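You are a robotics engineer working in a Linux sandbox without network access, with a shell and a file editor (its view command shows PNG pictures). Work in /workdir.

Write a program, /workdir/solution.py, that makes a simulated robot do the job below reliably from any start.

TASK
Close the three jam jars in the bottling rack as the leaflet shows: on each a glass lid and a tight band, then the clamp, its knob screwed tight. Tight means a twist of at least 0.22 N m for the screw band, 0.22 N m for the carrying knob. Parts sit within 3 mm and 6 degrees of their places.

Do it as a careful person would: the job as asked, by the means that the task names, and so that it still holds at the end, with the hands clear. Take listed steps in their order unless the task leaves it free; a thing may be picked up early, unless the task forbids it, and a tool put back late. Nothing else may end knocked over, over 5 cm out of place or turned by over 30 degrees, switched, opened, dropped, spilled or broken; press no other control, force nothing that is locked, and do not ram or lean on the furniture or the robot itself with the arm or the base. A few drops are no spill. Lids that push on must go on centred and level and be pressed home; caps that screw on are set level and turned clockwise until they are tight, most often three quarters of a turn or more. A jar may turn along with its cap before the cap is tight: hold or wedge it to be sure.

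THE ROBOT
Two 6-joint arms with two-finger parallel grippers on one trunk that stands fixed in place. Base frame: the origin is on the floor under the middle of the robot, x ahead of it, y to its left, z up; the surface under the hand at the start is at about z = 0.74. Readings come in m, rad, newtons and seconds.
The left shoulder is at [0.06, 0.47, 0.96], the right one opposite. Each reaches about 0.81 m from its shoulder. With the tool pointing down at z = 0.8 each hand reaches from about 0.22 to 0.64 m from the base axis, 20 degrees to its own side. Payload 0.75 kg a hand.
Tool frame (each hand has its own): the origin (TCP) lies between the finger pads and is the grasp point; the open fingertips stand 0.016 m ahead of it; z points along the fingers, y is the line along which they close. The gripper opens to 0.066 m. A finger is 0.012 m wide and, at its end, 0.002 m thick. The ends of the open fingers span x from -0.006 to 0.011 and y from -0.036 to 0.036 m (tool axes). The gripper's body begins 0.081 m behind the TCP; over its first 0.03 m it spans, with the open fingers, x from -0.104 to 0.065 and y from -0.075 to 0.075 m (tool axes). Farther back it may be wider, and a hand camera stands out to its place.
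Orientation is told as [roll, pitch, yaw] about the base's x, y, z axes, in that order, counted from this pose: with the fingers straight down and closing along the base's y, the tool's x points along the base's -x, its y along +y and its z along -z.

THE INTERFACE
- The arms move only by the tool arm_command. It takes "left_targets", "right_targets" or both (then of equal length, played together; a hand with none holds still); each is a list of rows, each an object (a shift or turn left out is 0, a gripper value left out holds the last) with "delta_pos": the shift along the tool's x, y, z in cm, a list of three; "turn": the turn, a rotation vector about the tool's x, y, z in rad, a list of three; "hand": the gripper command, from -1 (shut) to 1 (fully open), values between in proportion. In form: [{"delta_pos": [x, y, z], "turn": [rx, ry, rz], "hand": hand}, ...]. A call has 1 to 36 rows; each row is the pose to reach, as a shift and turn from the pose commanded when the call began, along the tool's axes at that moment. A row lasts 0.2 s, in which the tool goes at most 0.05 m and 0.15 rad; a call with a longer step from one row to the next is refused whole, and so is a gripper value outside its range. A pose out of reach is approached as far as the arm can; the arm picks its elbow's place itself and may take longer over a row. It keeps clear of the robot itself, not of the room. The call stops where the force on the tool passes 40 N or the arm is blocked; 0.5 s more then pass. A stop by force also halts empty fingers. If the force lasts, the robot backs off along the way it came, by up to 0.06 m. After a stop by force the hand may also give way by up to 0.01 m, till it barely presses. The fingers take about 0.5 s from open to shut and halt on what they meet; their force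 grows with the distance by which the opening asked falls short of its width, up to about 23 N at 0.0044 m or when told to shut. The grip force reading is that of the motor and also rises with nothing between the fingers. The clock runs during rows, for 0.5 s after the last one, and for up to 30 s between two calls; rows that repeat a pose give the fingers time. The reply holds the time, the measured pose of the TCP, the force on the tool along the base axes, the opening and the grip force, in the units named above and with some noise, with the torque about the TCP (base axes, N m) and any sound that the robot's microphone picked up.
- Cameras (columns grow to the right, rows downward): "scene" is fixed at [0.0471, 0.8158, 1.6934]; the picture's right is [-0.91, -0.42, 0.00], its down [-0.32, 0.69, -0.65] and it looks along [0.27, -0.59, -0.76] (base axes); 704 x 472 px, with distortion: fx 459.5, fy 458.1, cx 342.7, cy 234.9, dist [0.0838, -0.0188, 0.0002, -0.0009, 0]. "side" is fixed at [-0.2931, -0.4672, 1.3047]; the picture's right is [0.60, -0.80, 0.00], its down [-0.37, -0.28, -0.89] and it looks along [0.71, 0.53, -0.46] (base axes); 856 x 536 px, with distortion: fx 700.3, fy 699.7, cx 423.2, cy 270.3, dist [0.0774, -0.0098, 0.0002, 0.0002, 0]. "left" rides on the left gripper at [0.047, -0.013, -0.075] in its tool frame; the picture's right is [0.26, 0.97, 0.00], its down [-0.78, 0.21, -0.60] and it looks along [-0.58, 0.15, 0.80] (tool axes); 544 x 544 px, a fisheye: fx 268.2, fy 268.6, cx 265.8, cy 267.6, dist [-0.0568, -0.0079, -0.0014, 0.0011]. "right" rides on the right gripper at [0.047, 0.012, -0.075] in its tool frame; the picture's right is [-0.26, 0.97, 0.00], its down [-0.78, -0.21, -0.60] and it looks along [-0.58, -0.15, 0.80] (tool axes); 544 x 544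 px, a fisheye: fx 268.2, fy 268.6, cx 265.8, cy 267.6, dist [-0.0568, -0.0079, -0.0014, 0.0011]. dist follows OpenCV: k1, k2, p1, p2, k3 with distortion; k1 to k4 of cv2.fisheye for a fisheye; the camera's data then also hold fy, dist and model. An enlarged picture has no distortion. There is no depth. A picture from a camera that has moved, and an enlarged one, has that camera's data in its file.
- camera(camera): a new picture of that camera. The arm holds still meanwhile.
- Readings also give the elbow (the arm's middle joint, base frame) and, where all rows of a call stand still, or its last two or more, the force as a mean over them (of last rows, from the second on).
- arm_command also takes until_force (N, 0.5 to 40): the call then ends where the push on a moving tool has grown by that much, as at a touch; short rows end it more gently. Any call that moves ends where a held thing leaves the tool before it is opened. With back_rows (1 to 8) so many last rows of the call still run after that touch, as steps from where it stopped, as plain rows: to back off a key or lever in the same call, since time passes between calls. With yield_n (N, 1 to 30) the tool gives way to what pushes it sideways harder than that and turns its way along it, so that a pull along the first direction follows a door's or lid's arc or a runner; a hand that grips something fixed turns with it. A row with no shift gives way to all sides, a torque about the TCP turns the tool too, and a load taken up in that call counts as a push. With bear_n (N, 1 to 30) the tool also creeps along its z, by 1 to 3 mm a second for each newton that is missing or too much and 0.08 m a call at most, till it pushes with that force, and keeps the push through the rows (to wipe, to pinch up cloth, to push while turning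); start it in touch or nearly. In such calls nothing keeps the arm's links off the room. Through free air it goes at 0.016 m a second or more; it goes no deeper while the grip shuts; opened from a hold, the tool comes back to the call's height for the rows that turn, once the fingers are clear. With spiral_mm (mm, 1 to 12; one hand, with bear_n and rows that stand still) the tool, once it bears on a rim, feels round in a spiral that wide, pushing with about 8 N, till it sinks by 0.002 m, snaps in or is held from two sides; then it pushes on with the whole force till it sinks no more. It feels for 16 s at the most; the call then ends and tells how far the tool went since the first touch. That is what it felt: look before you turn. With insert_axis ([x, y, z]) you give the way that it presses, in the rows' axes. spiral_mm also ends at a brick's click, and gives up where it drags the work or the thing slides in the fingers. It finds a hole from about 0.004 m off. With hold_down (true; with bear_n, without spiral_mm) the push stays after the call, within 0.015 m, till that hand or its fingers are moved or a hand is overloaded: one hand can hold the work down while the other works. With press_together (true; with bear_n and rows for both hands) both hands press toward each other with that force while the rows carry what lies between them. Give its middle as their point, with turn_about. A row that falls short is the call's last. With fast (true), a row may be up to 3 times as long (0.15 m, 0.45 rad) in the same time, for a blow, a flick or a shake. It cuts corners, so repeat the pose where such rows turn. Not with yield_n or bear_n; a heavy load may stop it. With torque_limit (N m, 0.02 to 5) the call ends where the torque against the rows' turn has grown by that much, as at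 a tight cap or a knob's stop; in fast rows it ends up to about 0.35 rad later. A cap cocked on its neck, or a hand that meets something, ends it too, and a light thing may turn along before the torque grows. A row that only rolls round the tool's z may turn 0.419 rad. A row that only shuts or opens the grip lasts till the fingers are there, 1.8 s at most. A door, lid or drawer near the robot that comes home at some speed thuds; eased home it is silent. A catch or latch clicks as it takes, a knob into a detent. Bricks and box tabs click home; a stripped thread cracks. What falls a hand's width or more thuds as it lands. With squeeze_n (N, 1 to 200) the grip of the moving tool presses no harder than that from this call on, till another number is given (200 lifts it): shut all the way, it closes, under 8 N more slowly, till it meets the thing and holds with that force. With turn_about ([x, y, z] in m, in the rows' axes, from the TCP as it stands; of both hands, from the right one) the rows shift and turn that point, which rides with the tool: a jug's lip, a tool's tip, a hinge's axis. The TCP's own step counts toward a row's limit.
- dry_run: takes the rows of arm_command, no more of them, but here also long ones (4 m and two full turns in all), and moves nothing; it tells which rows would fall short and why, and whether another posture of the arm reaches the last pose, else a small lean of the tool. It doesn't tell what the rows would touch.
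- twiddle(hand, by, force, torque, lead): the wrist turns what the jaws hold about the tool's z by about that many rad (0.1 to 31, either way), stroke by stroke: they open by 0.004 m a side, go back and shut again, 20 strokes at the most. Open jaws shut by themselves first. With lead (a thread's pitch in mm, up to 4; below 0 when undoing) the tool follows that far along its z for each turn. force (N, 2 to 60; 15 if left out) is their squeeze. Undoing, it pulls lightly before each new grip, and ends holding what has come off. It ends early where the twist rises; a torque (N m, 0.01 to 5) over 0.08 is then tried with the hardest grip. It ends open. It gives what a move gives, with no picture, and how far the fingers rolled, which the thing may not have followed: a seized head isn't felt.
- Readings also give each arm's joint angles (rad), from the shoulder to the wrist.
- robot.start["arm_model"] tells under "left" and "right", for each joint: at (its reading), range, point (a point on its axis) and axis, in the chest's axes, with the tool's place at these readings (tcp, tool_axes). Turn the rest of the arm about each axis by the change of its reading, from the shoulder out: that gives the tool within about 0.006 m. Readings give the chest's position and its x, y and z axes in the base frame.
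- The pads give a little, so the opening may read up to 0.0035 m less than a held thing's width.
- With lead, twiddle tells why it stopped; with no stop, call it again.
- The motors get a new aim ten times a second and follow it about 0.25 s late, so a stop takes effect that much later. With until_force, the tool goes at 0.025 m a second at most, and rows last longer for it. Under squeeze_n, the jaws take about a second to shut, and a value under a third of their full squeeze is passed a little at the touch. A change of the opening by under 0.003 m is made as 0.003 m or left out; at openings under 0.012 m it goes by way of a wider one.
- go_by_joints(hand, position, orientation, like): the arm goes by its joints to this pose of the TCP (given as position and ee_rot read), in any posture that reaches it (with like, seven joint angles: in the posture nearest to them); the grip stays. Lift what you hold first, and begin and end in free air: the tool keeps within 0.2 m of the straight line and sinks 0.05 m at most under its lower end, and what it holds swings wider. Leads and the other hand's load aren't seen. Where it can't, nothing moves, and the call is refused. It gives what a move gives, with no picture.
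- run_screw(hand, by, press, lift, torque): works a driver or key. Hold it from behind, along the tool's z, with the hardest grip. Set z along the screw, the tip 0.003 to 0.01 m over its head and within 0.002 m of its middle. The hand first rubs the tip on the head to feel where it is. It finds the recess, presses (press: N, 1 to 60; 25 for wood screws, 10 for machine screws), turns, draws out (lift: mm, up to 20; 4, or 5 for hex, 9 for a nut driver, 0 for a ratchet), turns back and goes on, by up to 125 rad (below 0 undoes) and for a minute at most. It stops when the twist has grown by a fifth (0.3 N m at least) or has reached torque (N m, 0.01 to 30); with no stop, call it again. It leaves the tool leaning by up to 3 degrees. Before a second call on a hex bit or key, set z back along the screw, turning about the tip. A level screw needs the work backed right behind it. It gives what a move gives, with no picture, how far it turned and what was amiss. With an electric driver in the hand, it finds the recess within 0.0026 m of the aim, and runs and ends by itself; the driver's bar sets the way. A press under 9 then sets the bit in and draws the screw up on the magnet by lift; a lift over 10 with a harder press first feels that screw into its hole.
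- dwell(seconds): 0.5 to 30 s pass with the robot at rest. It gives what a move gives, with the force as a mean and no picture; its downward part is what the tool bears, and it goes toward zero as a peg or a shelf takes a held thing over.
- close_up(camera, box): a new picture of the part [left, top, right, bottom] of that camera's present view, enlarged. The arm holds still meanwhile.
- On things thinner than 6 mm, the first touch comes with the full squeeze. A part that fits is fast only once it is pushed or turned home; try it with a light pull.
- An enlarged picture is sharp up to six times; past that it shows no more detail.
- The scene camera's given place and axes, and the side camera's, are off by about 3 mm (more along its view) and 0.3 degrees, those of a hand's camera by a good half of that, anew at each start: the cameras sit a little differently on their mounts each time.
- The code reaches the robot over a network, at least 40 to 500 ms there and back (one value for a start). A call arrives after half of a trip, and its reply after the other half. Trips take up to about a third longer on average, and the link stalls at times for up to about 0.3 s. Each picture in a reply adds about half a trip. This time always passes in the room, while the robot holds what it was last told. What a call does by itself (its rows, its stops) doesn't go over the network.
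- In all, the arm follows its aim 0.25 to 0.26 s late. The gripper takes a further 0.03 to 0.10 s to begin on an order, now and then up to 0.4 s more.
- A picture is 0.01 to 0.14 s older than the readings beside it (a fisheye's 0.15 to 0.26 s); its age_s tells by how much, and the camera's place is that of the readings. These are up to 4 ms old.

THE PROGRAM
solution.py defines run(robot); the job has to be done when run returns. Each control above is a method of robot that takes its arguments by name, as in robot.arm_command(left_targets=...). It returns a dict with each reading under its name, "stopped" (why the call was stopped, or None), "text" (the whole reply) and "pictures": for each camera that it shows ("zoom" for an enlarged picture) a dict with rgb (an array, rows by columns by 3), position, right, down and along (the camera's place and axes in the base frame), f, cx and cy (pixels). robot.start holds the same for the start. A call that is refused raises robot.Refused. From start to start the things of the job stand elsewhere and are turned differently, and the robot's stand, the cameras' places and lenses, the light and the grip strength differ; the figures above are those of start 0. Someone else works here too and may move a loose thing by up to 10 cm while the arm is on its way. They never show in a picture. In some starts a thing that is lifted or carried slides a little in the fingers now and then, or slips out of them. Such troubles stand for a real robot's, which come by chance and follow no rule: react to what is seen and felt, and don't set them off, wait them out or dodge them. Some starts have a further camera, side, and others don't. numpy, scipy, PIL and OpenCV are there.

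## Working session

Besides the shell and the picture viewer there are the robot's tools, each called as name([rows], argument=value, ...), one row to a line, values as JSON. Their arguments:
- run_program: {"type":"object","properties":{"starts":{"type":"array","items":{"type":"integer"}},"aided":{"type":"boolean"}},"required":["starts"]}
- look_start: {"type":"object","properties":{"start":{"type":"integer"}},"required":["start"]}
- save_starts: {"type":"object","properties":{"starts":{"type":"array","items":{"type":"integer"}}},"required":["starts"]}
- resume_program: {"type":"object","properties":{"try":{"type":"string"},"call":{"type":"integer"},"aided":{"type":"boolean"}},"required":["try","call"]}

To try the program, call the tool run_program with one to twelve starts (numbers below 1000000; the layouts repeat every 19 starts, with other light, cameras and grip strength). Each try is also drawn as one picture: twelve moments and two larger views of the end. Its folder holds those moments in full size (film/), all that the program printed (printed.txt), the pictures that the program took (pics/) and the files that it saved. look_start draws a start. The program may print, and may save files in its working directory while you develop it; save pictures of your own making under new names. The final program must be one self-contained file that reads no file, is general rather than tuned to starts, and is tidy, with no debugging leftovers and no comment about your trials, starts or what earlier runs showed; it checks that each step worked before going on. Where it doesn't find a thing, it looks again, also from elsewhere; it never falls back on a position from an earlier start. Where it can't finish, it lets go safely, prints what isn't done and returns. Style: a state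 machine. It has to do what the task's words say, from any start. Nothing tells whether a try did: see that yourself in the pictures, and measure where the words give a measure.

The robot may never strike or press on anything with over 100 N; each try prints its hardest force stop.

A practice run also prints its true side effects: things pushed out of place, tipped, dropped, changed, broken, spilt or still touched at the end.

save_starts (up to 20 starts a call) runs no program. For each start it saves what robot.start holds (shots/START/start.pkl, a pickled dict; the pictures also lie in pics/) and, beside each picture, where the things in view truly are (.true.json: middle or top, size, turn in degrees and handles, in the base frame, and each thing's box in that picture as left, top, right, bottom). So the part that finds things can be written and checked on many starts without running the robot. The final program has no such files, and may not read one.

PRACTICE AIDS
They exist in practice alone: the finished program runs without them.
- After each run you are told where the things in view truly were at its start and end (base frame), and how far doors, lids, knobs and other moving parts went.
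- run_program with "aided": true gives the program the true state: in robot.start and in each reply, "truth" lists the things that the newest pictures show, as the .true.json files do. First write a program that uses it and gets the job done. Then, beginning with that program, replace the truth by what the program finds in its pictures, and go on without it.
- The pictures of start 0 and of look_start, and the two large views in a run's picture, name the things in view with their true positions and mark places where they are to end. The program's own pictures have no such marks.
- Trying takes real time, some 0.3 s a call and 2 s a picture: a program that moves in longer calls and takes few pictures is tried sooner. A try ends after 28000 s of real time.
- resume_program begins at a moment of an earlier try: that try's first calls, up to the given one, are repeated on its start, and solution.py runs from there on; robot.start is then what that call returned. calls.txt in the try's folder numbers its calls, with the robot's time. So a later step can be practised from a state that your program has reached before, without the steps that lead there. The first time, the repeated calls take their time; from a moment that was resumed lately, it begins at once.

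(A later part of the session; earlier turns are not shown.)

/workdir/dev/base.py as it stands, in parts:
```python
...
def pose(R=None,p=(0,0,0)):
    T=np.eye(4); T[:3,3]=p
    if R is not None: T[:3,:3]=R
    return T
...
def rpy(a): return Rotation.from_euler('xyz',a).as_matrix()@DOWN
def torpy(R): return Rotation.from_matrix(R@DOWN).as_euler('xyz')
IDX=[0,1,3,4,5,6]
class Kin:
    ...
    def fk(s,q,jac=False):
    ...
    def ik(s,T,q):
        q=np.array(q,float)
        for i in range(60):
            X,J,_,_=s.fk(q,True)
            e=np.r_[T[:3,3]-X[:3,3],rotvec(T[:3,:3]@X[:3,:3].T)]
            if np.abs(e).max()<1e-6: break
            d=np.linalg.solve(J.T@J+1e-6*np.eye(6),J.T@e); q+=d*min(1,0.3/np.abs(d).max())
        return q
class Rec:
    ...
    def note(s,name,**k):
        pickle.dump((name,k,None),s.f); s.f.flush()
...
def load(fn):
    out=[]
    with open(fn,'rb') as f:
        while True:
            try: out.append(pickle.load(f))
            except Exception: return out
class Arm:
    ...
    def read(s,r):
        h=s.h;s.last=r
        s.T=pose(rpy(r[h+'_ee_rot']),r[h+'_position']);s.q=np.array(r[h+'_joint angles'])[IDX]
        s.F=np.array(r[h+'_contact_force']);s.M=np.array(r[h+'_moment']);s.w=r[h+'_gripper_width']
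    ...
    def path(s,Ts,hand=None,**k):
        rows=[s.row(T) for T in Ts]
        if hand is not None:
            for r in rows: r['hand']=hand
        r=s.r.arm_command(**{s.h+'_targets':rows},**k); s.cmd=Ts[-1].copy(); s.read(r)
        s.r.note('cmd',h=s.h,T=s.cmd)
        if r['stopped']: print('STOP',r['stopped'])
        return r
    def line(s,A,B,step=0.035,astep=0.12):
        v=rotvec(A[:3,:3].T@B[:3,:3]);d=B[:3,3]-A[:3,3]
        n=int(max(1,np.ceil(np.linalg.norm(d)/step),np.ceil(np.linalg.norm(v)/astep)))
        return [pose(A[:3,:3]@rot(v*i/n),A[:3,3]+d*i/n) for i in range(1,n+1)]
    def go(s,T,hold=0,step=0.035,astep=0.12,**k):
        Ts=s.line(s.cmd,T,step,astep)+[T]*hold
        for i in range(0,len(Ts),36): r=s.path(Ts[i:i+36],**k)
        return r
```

```bash
cd /workdir; cat > t.py <<'EOF'
import sys,json; sys.path.insert(0,'dev')
from base import *
L=load('runs/005_start17/log.pkl')
n=0
for c,k,r in L:
    if c=='arm_command':
        n+=1
        if 3<=n<=9:
            print(r['right_position'],r['right_ee_rot'],r['right_joint angles'],[l for l in r['text'].split('\n') if not l.startswith(('left_','right_','chest','clock'))],[x for x in r if not x.startswith(('left_','right_'))] if n==6 else '')
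EOF
python3 t.py; cd runs/005_start17; python3 - <<'EOF'
from PIL import Image
import glob
fs=sorted(glob.glob('pics/*_side.png'))[1:]
o=Image.new('RGB',(1500,1000))
for i,f in enumerate(fs): o.paste(Image.open(f).crop((260,0,510,250)).resize((500,500),Image.LANCZOS),(i%3*500,i//3*500))
o.save('../../tmp/a.png')
EOF
```

```text
[0.3778, -0.2537, 1.0034] [0.011, 0.0, -0.1] [0.593, 0.094, 0.0, 1.644, 0.009, 1.398, 0.691] ["right joints allow a turn about the tool's z of: [2.269, -3.665]"] 
[0.3783, -0.2532, 1.0036] [0.012, -0.002, -0.1] [0.593, 0.094, 0.0, 1.642, 0.009, 1.396, 0.691] ["right joints allow a turn about the tool's z of: [2.269, -3.665]"] 
[0.3789, -0.2524, 1.0035] [0.014, -0.004, -0.1] [0.593, 0.096, 0.0, 1.641, 0.009, 1.395, 0.691] ["right joints allow a turn about the tool's z of: [2.269, -3.665]"] 
[0.3782, -0.2507, 1.0035] [0.0, -0.012, 1.466] [0.599, 0.099, 0.0, 1.637, 0.009, 1.396, -0.869] ["right joints allow a turn about the tool's z of: [3.84, -2.094]"] ['stopped', 'text', 'clock', "right joints allow a turn about the tool's z of", 'chest position', 'chest axes', 'truth', 'pictures']
[0.3785, -0.2508, 1.0034] [-0.004, -0.009, 1.468] [0.6, 0.099, 0.0, 1.637, 0.003, 1.396, -0.869] ["right joints allow a turn about the tool's z of: [3.84, -2.094]"] 
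[0.3783, -0.2504, 1.0036] [-0.002, -0.011, 1.466] [0.6, 0.099, 0.0, 1.635, 0.007, 1.398, -0.869] ["right joints allow a turn about the tool's z of: [3.84, -2.094]"] 
[0.4364, -0.0403, 0.9738] [0.01, -0.021, 0.447] [0.852, 0.983, 0.0, 0.26, 0.002, 1.876, 0.403] ['right hand out of reach, approached as far as the arm can: row 10 (row 10: the arm is stretched; short by 0.025 m and 0.105 rad)', "right joints allow a turn about the tool's z of: [2.618, -3.316]"] 
```

View /workdir/tmp/a.png

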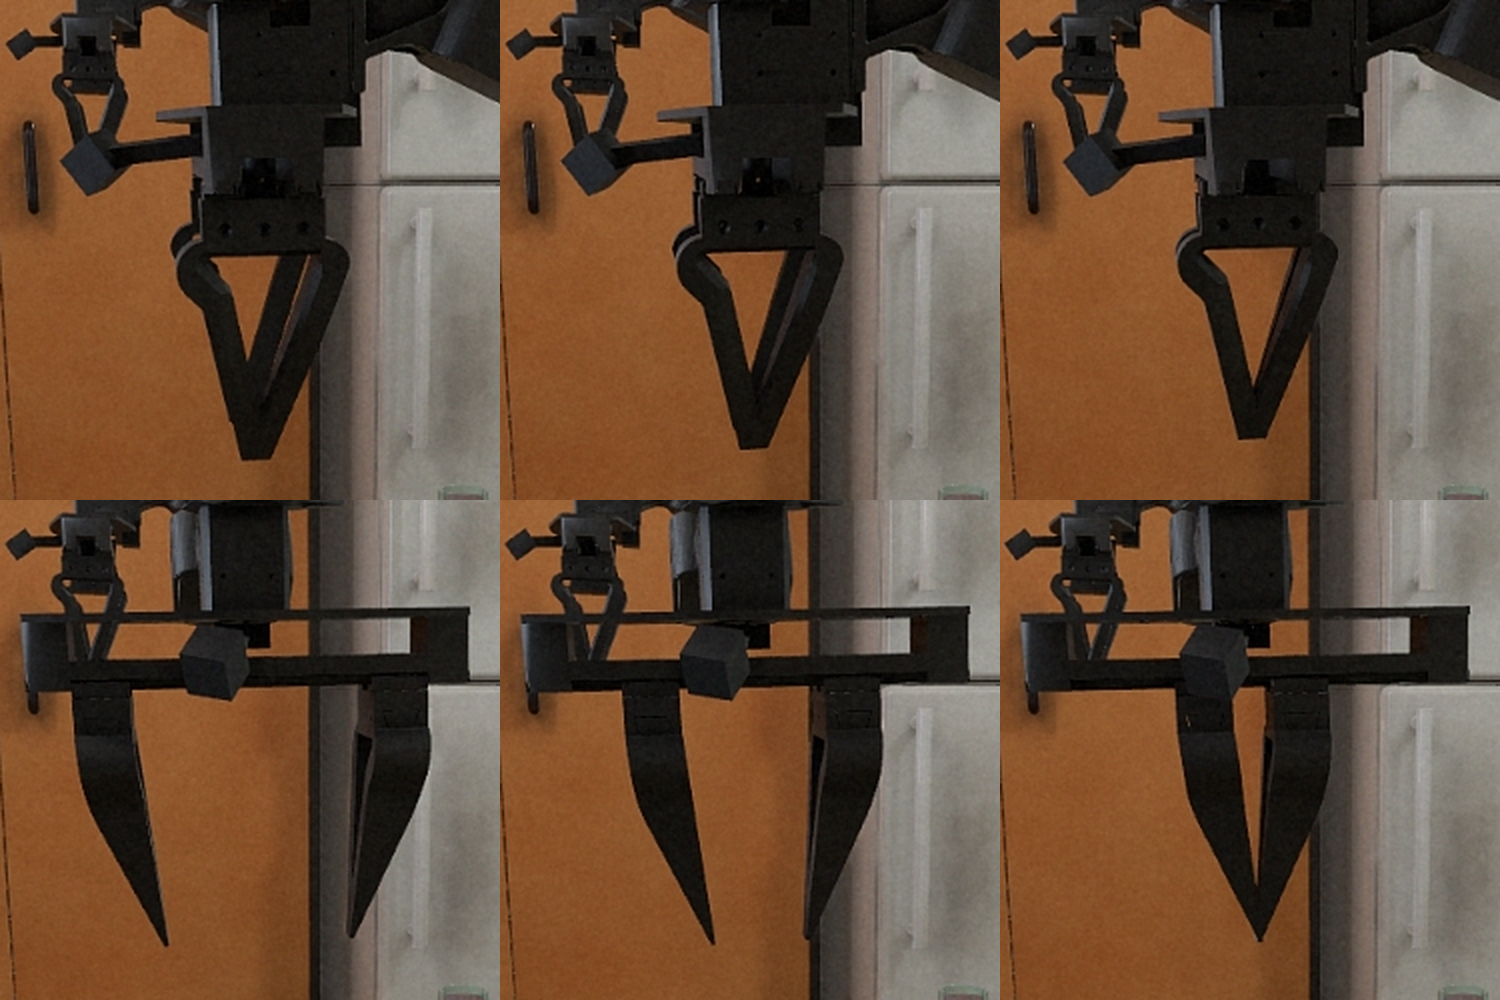

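```bash
cd /workdir; cat > solution.py <<'EOF'
import sys; sys.path.insert(0,'/workdir/dev')
from base import *
def run(robot):
    robot=Rec(robot)
    L=Arm(robot,'left');R=Arm(robot,'right')
    R.go(pose(rpy([0,0,0]),[0.32,-0.4,1.1]))
    T0=pose(rpy([0,-0.4,-0.7]),[0.50,0.08,0.98])
    r=robot.go_by_joints(hand='left',position=T0[:3,3].tolist(),orientation=torpy(T0[:3,:3]).tolist()); L.read(r); L.cmd=T0.copy()
    print(r['text'])
    q0=L.k.ik(T0,L.q); print(q0)
    rng=np.random.default_rng(1)
    q=q0.copy();sg=np.ones(6);size=np.ones(6)*0.004
    for i in range(170):
        for j in range(6):
            if rng.random()<0.13 or (q[j]-q0[j])*sg[j]>0.06:
                sg[j]*=-1;size[j]=rng.choice([0.0007,0.0015,0.003,0.006,0.012])
        q=q+sg*size
        robot.note('q',q=q)
        L.path([L.k.fk(q)])
    robot.note('end')
    # push the rack
    Ro=rpy([0,0,0])
    L.go(pose(Ro,[0.43,0.22,0.93]),hand=-1)
    L.go(pose(Ro,[0.464,0.22,0.79]),step=0.015)
    print(L.T[:3,3],L.F)
    robot.camera(camera='scene')
    for i in range(14):
        T=L.cmd.copy();T[1,3]-=0.006;r=L.go(T)
        print(L.cmd[:3,3],L.T[:3,3],L.F,[ (t['centre'],t['yaw']) for t in r['truth'] if 'rack' in t['name']])
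        if r['stopped']: break
    robot.camera(camera='scene')
EOF
```

```text
(no output)
```

run_program(starts=[17], aided=true)

```text
start 17: the program ran to its end; ended at 147 s after 186 calls; force stops 1, the hardest at 40 N; side effects: bottling rack is still touched; picture: runs/006_start17/film.png
truly, at the start (base frame, m): plum jam jar middle [0.356, 0.357, 0.777], turned -144.0 degrees; glass lid middle [0.452, 0.427, 0.75], turned 107.0 degrees; plum jam jar middle [0.681, 0.226, 0.789], turned 90.0 degrees; glass lid middle [0.441, 0.302, 0.759], turned -87.0 degrees; plum jam jar middle [0.622, 0.355, 0.789], turned -33.0 degrees; glass lid middle [0.53, 0.268, 0.759], turned -45.0 degrees; three-armed clamp middle [0.618, -0.1, 0.76], turned -90.0 degrees; screw band middle [0.358, -0.194, 0.75], turned -71.0 degrees; screw band middle [0.491, -0.197, 0.762], turned 83.0 degrees; screw band middle [0.355, -0.101, 0.75], turned 7.0 degrees; carrying knob middle [0.471, -0.119, 0.769], turned -40.0 degrees; bottling rack middle [0.495, 0.1, 0.814], turned -90.0 degrees; preserving board middle [0.535, 0.1, 0.746], turned -90.0 degrees
truly, at the end (base frame, m): plum jam jar middle [0.356, 0.357, 0.777], turned -144.0 degrees; glass lid middle [0.452, 0.427, 0.75], turned 107.0 degrees; plum jam jar middle [0.681, 0.225, 0.789], turned 90.0 degrees; glass lid middle [0.441, 0.301, 0.759], turned -87.0 degrees; plum jam jar middle [0.622, 0.354, 0.789], turned -33.0 degrees; glass lid middle [0.53, 0.267, 0.759], turned -45.0 degrees; three-armed clamp middle [0.618, -0.101, 0.76], turned -90.0 degrees; screw band middle [0.358, -0.194, 0.75], turned -71.0 degrees; screw band middle [0.492, -0.198, 0.762], turned 83.0 degrees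; screw band middle [0.355, -0.101, 0.75], turned 7.0 degrees; carrying knob middle [0.472, -0.12, 0.769], turned -40.0 degrees; bottling rack middle [0.499, 0.092, 0.814], turned -91.0 degrees; preserving board middle [0.536, 0.099, 0.746], turned -90.0 degrees; pastry board middle [0.53, 0.1, 0.534], turned -90.0 degrees; gingerbread wall middle [0.48, 0.345, 0.564], turned -90.0 degrees; gingerbread wall middle [0.535, 0.345, 0.564], turned -90.0 degrees
clock: 4.0
left_position: [0.4955, 0.0823, 0.9698]
left_ee_rot: [-0.003, -0.368, -0.693]
left_contact_force: [-17.2, 14.1, -4.2]
left_moment: [0.13, 0.31, 0.03]
left_gripper_width: 0.066
left_grasp_force: 0.0
left_joint angles: [0.731, 0.571, 0.0, 1.08, -0.012, 1.122, 0.04]
left_elbow: [0.2179, 0.3279, 1.18]
right_position: [0.3233, -0.3992, 1.0975]
right_ee_rot: [0.012, 0.005, -0.003]
right_contact_force: [12.0, 3.4, 4.8]
right_moment: [-0.04, -0.41, -0.04]
right_gripper_width: 0.066
right_grasp_force: 0.0
right_joint angles: [0.253, -0.278, 0.0, 1.74, 0.012, 1.682, 0.257]
right_elbow: [0.0359, -0.4761, 1.265]
chest position: [0.0, -0.0001, 0.96]
chest axes: [[1.0, 0.0, 0.0], [0.0, 1.0, 0.0], [0.0, 0.0, 1.0]]
[ 0.7291  0.5643  1.0652 -0.0127  1.113   0.0315]
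[0.4573 0.2225 0.7847] [-14.4   7.9   3.3]
[0.464 0.214 0.79 ] [0.4601 0.2182 0.784 ] [-15.4  10.6   2.8] [([0.495, 0.1, 0.814], -90.0)]
[0.464 0.208 0.79 ] [0.4601 0.2121 0.7838] [-14.8  10.6   2.6] [([0.495, 0.1, 0.814], -90.0)]
[0.464 0.202 0.79 ] [0.4607 0.2061 0.784 ] [-15.4  11.2   1. ] [([0.495, 0.1, 0.814], -90.0)]
[0.464 0.196 0.79 ] [0.4606 0.1994 0.783 ] [-16.   11.5   1.6] [([0.495, 0.1, 0.814], -90.0)]
[0.464 0.19  0.79 ] [0.4607 0.1935 0.7838] [-15.7  11.3   2.3] [([0.495, 0.1, 0.814], -90.0)]
[0.464 0.184 0.79 ] [0.4607 0.1899 0.7832] [-17.7  14.4   2.9] [([0.495, 0.1, 0.814], -90.0)]
[0.464 0.178 0.79 ] [0.4609 0.1898 0.7832] [-22.7  22.6   8.1] [([0.495, 0.1, 0.814], -90.0)]
[0.464 0.172 0.79 ] [0.4628 0.1885 0.7833] [-25.3  26.6   9.6] [([0.496, 0.099, 0.814], -90.0)]
[0.464 0.166 0.79 ] [0.4645 0.1854 0.7836] [-23.8  27.4   9.7] [([0.497, 0.095, 0.814], -91.0)]
STOP stopped in row 1 (left hand): the force on the tool passed its limit at 40 N (the readings are from after the stop); the commanded pose is now the measured one
[0.464 0.16  0.79 ] [0.4663 0.1833 0.7835] [ 1.7  1.3 -0.3] [([0.499, 0.092, 0.814], -91.0)]
```

```bash
cd /workdir; python3 -c "import matplotlib; print(matplotlib.__version__)"; pip list 2>/dev/null | head -30; which gcc g++ cc; cat > dev/plot.py <<'EOF'
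import numpy as np, cv2
COL=[(200,0,0),(0,0,220),(0,150,0),(0,140,220),(160,0,160),(100,100,100)]
def panel(series,w=600,h=300,title='',lines=True):
    im=np.full((h,w,3),255,np.uint8)
    xs=np.concatenate([np.asarray(s[0],float) for s in series]);ys=np.concatenate([np.asarray(s[1],float) for s in series])
    x0,x1,y0,y1=np.nanmin(xs),np.nanmax(xs)+1e-9,np.nanmin(ys),np.nanmax(ys)+1e-9
    f=lambda x,y:(int(50+(x-x0)/(x1-x0)*(w-60)),int(h-20-(y-y0)/(y1-y0)*(h-40)))
    def ticks(a,b):
        st=10**np.floor(np.log10((b-a)/3));st*=5 if (b-a)/st>20 else 2 if (b-a)/st>8 else 1
        return np.arange(np.ceil(a/st),np.floor(b/st)+1)*st
    for y in ticks(y0,y1):
        cv2.line(im,f(x0,y),f(x1,y),(225,225,225));cv2.putText(im,'%.4g'%y,(0,f(x0,y)[1]+4),0,0.38,(0,0,0))
    for x in ticks(x0,x1):
        cv2.line(im,f(x,y0),f(x,y1),(225,225,225));cv2.putText(im,'%.4g'%x,(f(x,y0)[0]-10,h-5),0,0.38,(0,0,0))
    for k,s in enumerate(series):
        p=[f(x,y) for x,y in zip(s[0],s[1]) if np.isfinite(x+y)]
        for a in p: cv2.circle(im,a,2,COL[k%6],-1)
        if lines: cv2.polylines(im,[np.array(p)],False,COL[k%6])
    cv2.putText(im,title,(60,14),0,0.5,(0,0,0))
    return im
def grid(ims,cols,fn):
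    H=max(i.shape[0] for i in ims);W=max(i.shape[1] for i in ims);rows=(len(ims)+cols-1)//cols
    o=np.zeros((rows*H,cols*W,3),np.uint8)
    for k,i in enumerate(ims): o[k//cols*H:k//cols*H+i.shape[0],k%cols*W:k%cols*W+i.shape[1]]=i
    cv2.imwrite(fn,o)
EOF
cat > t.py <<'EOF'
import sys,json; sys.path.insert(0,'dev')
from base import *; from plot import *
L=load('runs/006_start17/log.pkl')
K=Kin(L[0][2],'left');Q=[];M=[];Tau=[];Qr=[]
for i,(c,k,r) in enumerate(L):
    if c=='q':
        r=L[i+1][2];T=pose(rpy(r['left_ee_rot']),r['left_position']);q=K.ik(T,k['q']);Q.append(k['q']);M.append(q);Qr.append(np.array(r['left_joint angles'])[IDX])
        Tau.append(K.fk(q,True)[1].T@np.r_[r['left_contact_force'],r['left_moment']])
Q,M,Tau,Qr=map(np.array,(Q,M,Tau,Qr));np.savez('tmp/fr.npz',Q=Q,M=M,Tau=Tau)
print((Qr-M).std(0))
ims=[];n=np.arange(len(Q))
for j in range(6):
    ims+=[panel([(n,(Q[:,j]-Q[0,j])*1e3),(n,(M[:,j]-Q[0,j])*1e3)],800,220,title=f'j{j} cmd, meas'),panel([((Q[:,j]-Q[0,j])*1e3,(M[:,j]-Q[:,j])*1e3)],450,220,'err vs cmd'),panel([((M[:,j]-Q[:,j])*1e3,Tau[:,j])],350,220,'tau vs err')]
cv2.imwrite('tmp/a.png',np.vstack([np.hstack(ims[3*j:3*j+3]) for j in range(6)]))
EOF
python3 t.py
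```

```text
[0.0006 0.0009 0.0013 0.001  0.0013 0.0011]Traceback (most recent call last):
  File "<string>", line 1, in <module>
    import matplotlib; print(matplotlib.__version__)
    ^^^^^^^^^^^^^^^^^
ModuleNotFoundError: No module named 'matplotlib'
which: no gcc in (/usr/local/sbin:/usr/local/bin:/usr/sbin:/usr/bin:/sbin:/bin)
which: no g++ in (/usr/local/sbin:/usr/local/bin:/usr/sbin:/usr/bin:/sbin:/bin)
which: no cc in (/usr/local/sbin:/usr/local/bin:/usr/sbin:/usr/bin:/sbin:/bin)
```

View /workdir/tmp/a.png

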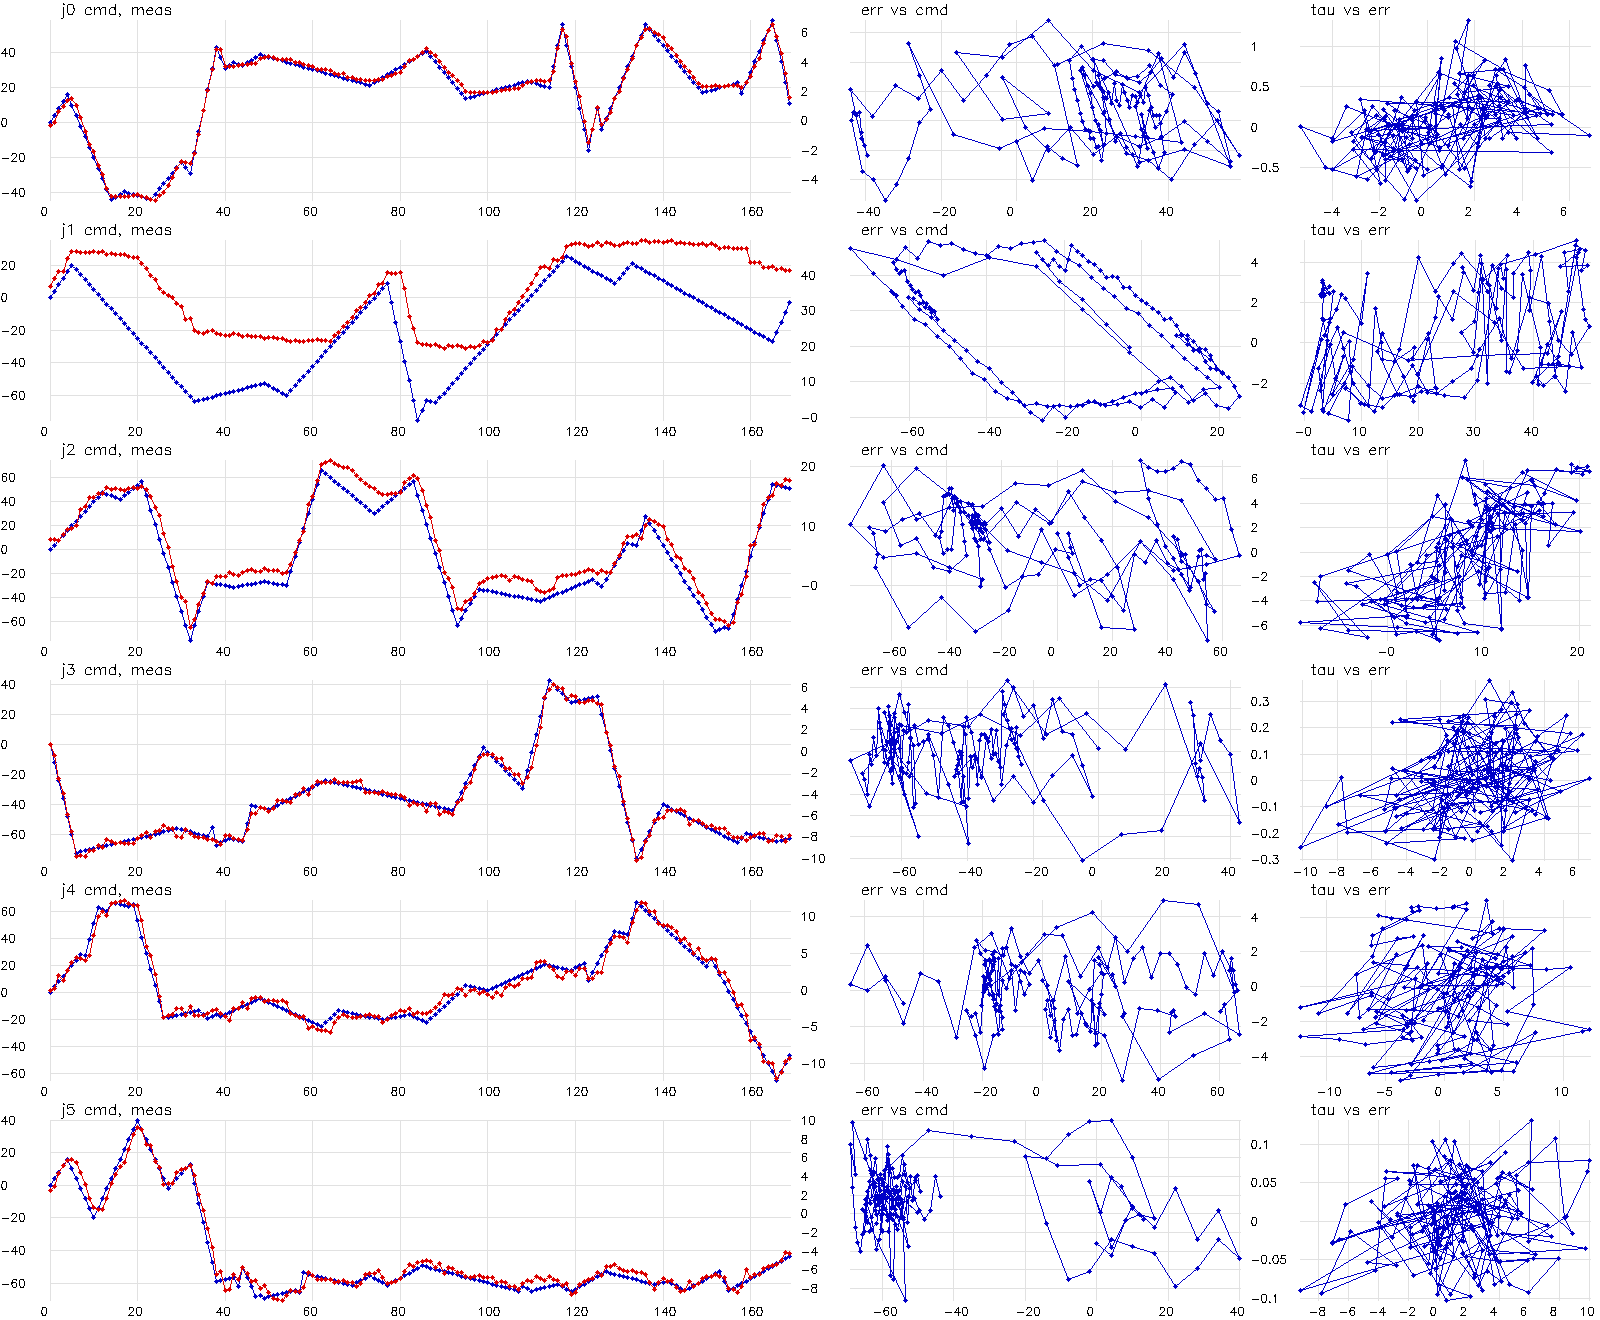

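```bash
cd /workdir; cat > t.py <<'EOF'
import sys,json; sys.path.insert(0,'dev')
from base import *; from plot import *
L=load('runs/005_start17/log.pkl')
tr=[t for t in L[0][2]['truth'] if t['name'] not in('preserving board','bottling rack')]
Z=[r['pictures']['zoom'] for c,k,r in L if c=='close_up']
ims=[]
for i in (4,5,8,10):
    p=Z[i];t=tr[i];c=np.array(t['centre'])
    # vertical plane through the axis, facing the camera
    d=c-p['position'];d[2]=0;d/=np.linalg.norm(d);e=np.array([d[1],-d[0],0])
    S=7 if i==4 else 10
    g=(np.arange(700)-350)/S/1000
    X=c+g[None,:,None]*e-g[:,None,None]*np.array([0,0,1])
    Y=(X-p['position'])@np.array([p['right'],p['down'],p['along']]).T
    u=(Y[...,:2]/Y[...,2:]*p['f']+[p['cx'],p['cy']]).astype(np.float32)
    im=cv2.remap(p['rgb'][...,::-1].copy(),u[...,0],u[...,1],cv2.INTER_CUBIC)
    im=(255*(im/255.)**0.7).astype(np.uint8)
    for k in range(-50,51,5):
        x=350+k*S
        cv2.line(im,(x,0),(x,8),(0,0,0));cv2.line(im,(0,x),(8,x),(0,0,0))
    cv2.putText(im,f'{S}px/mm',(20,30),0,0.6,(0,0,0))
    ims.append(im)
grid(ims,2,'tmp/a.png')
EOF
python3 t.py
```

```text
(no output)
```

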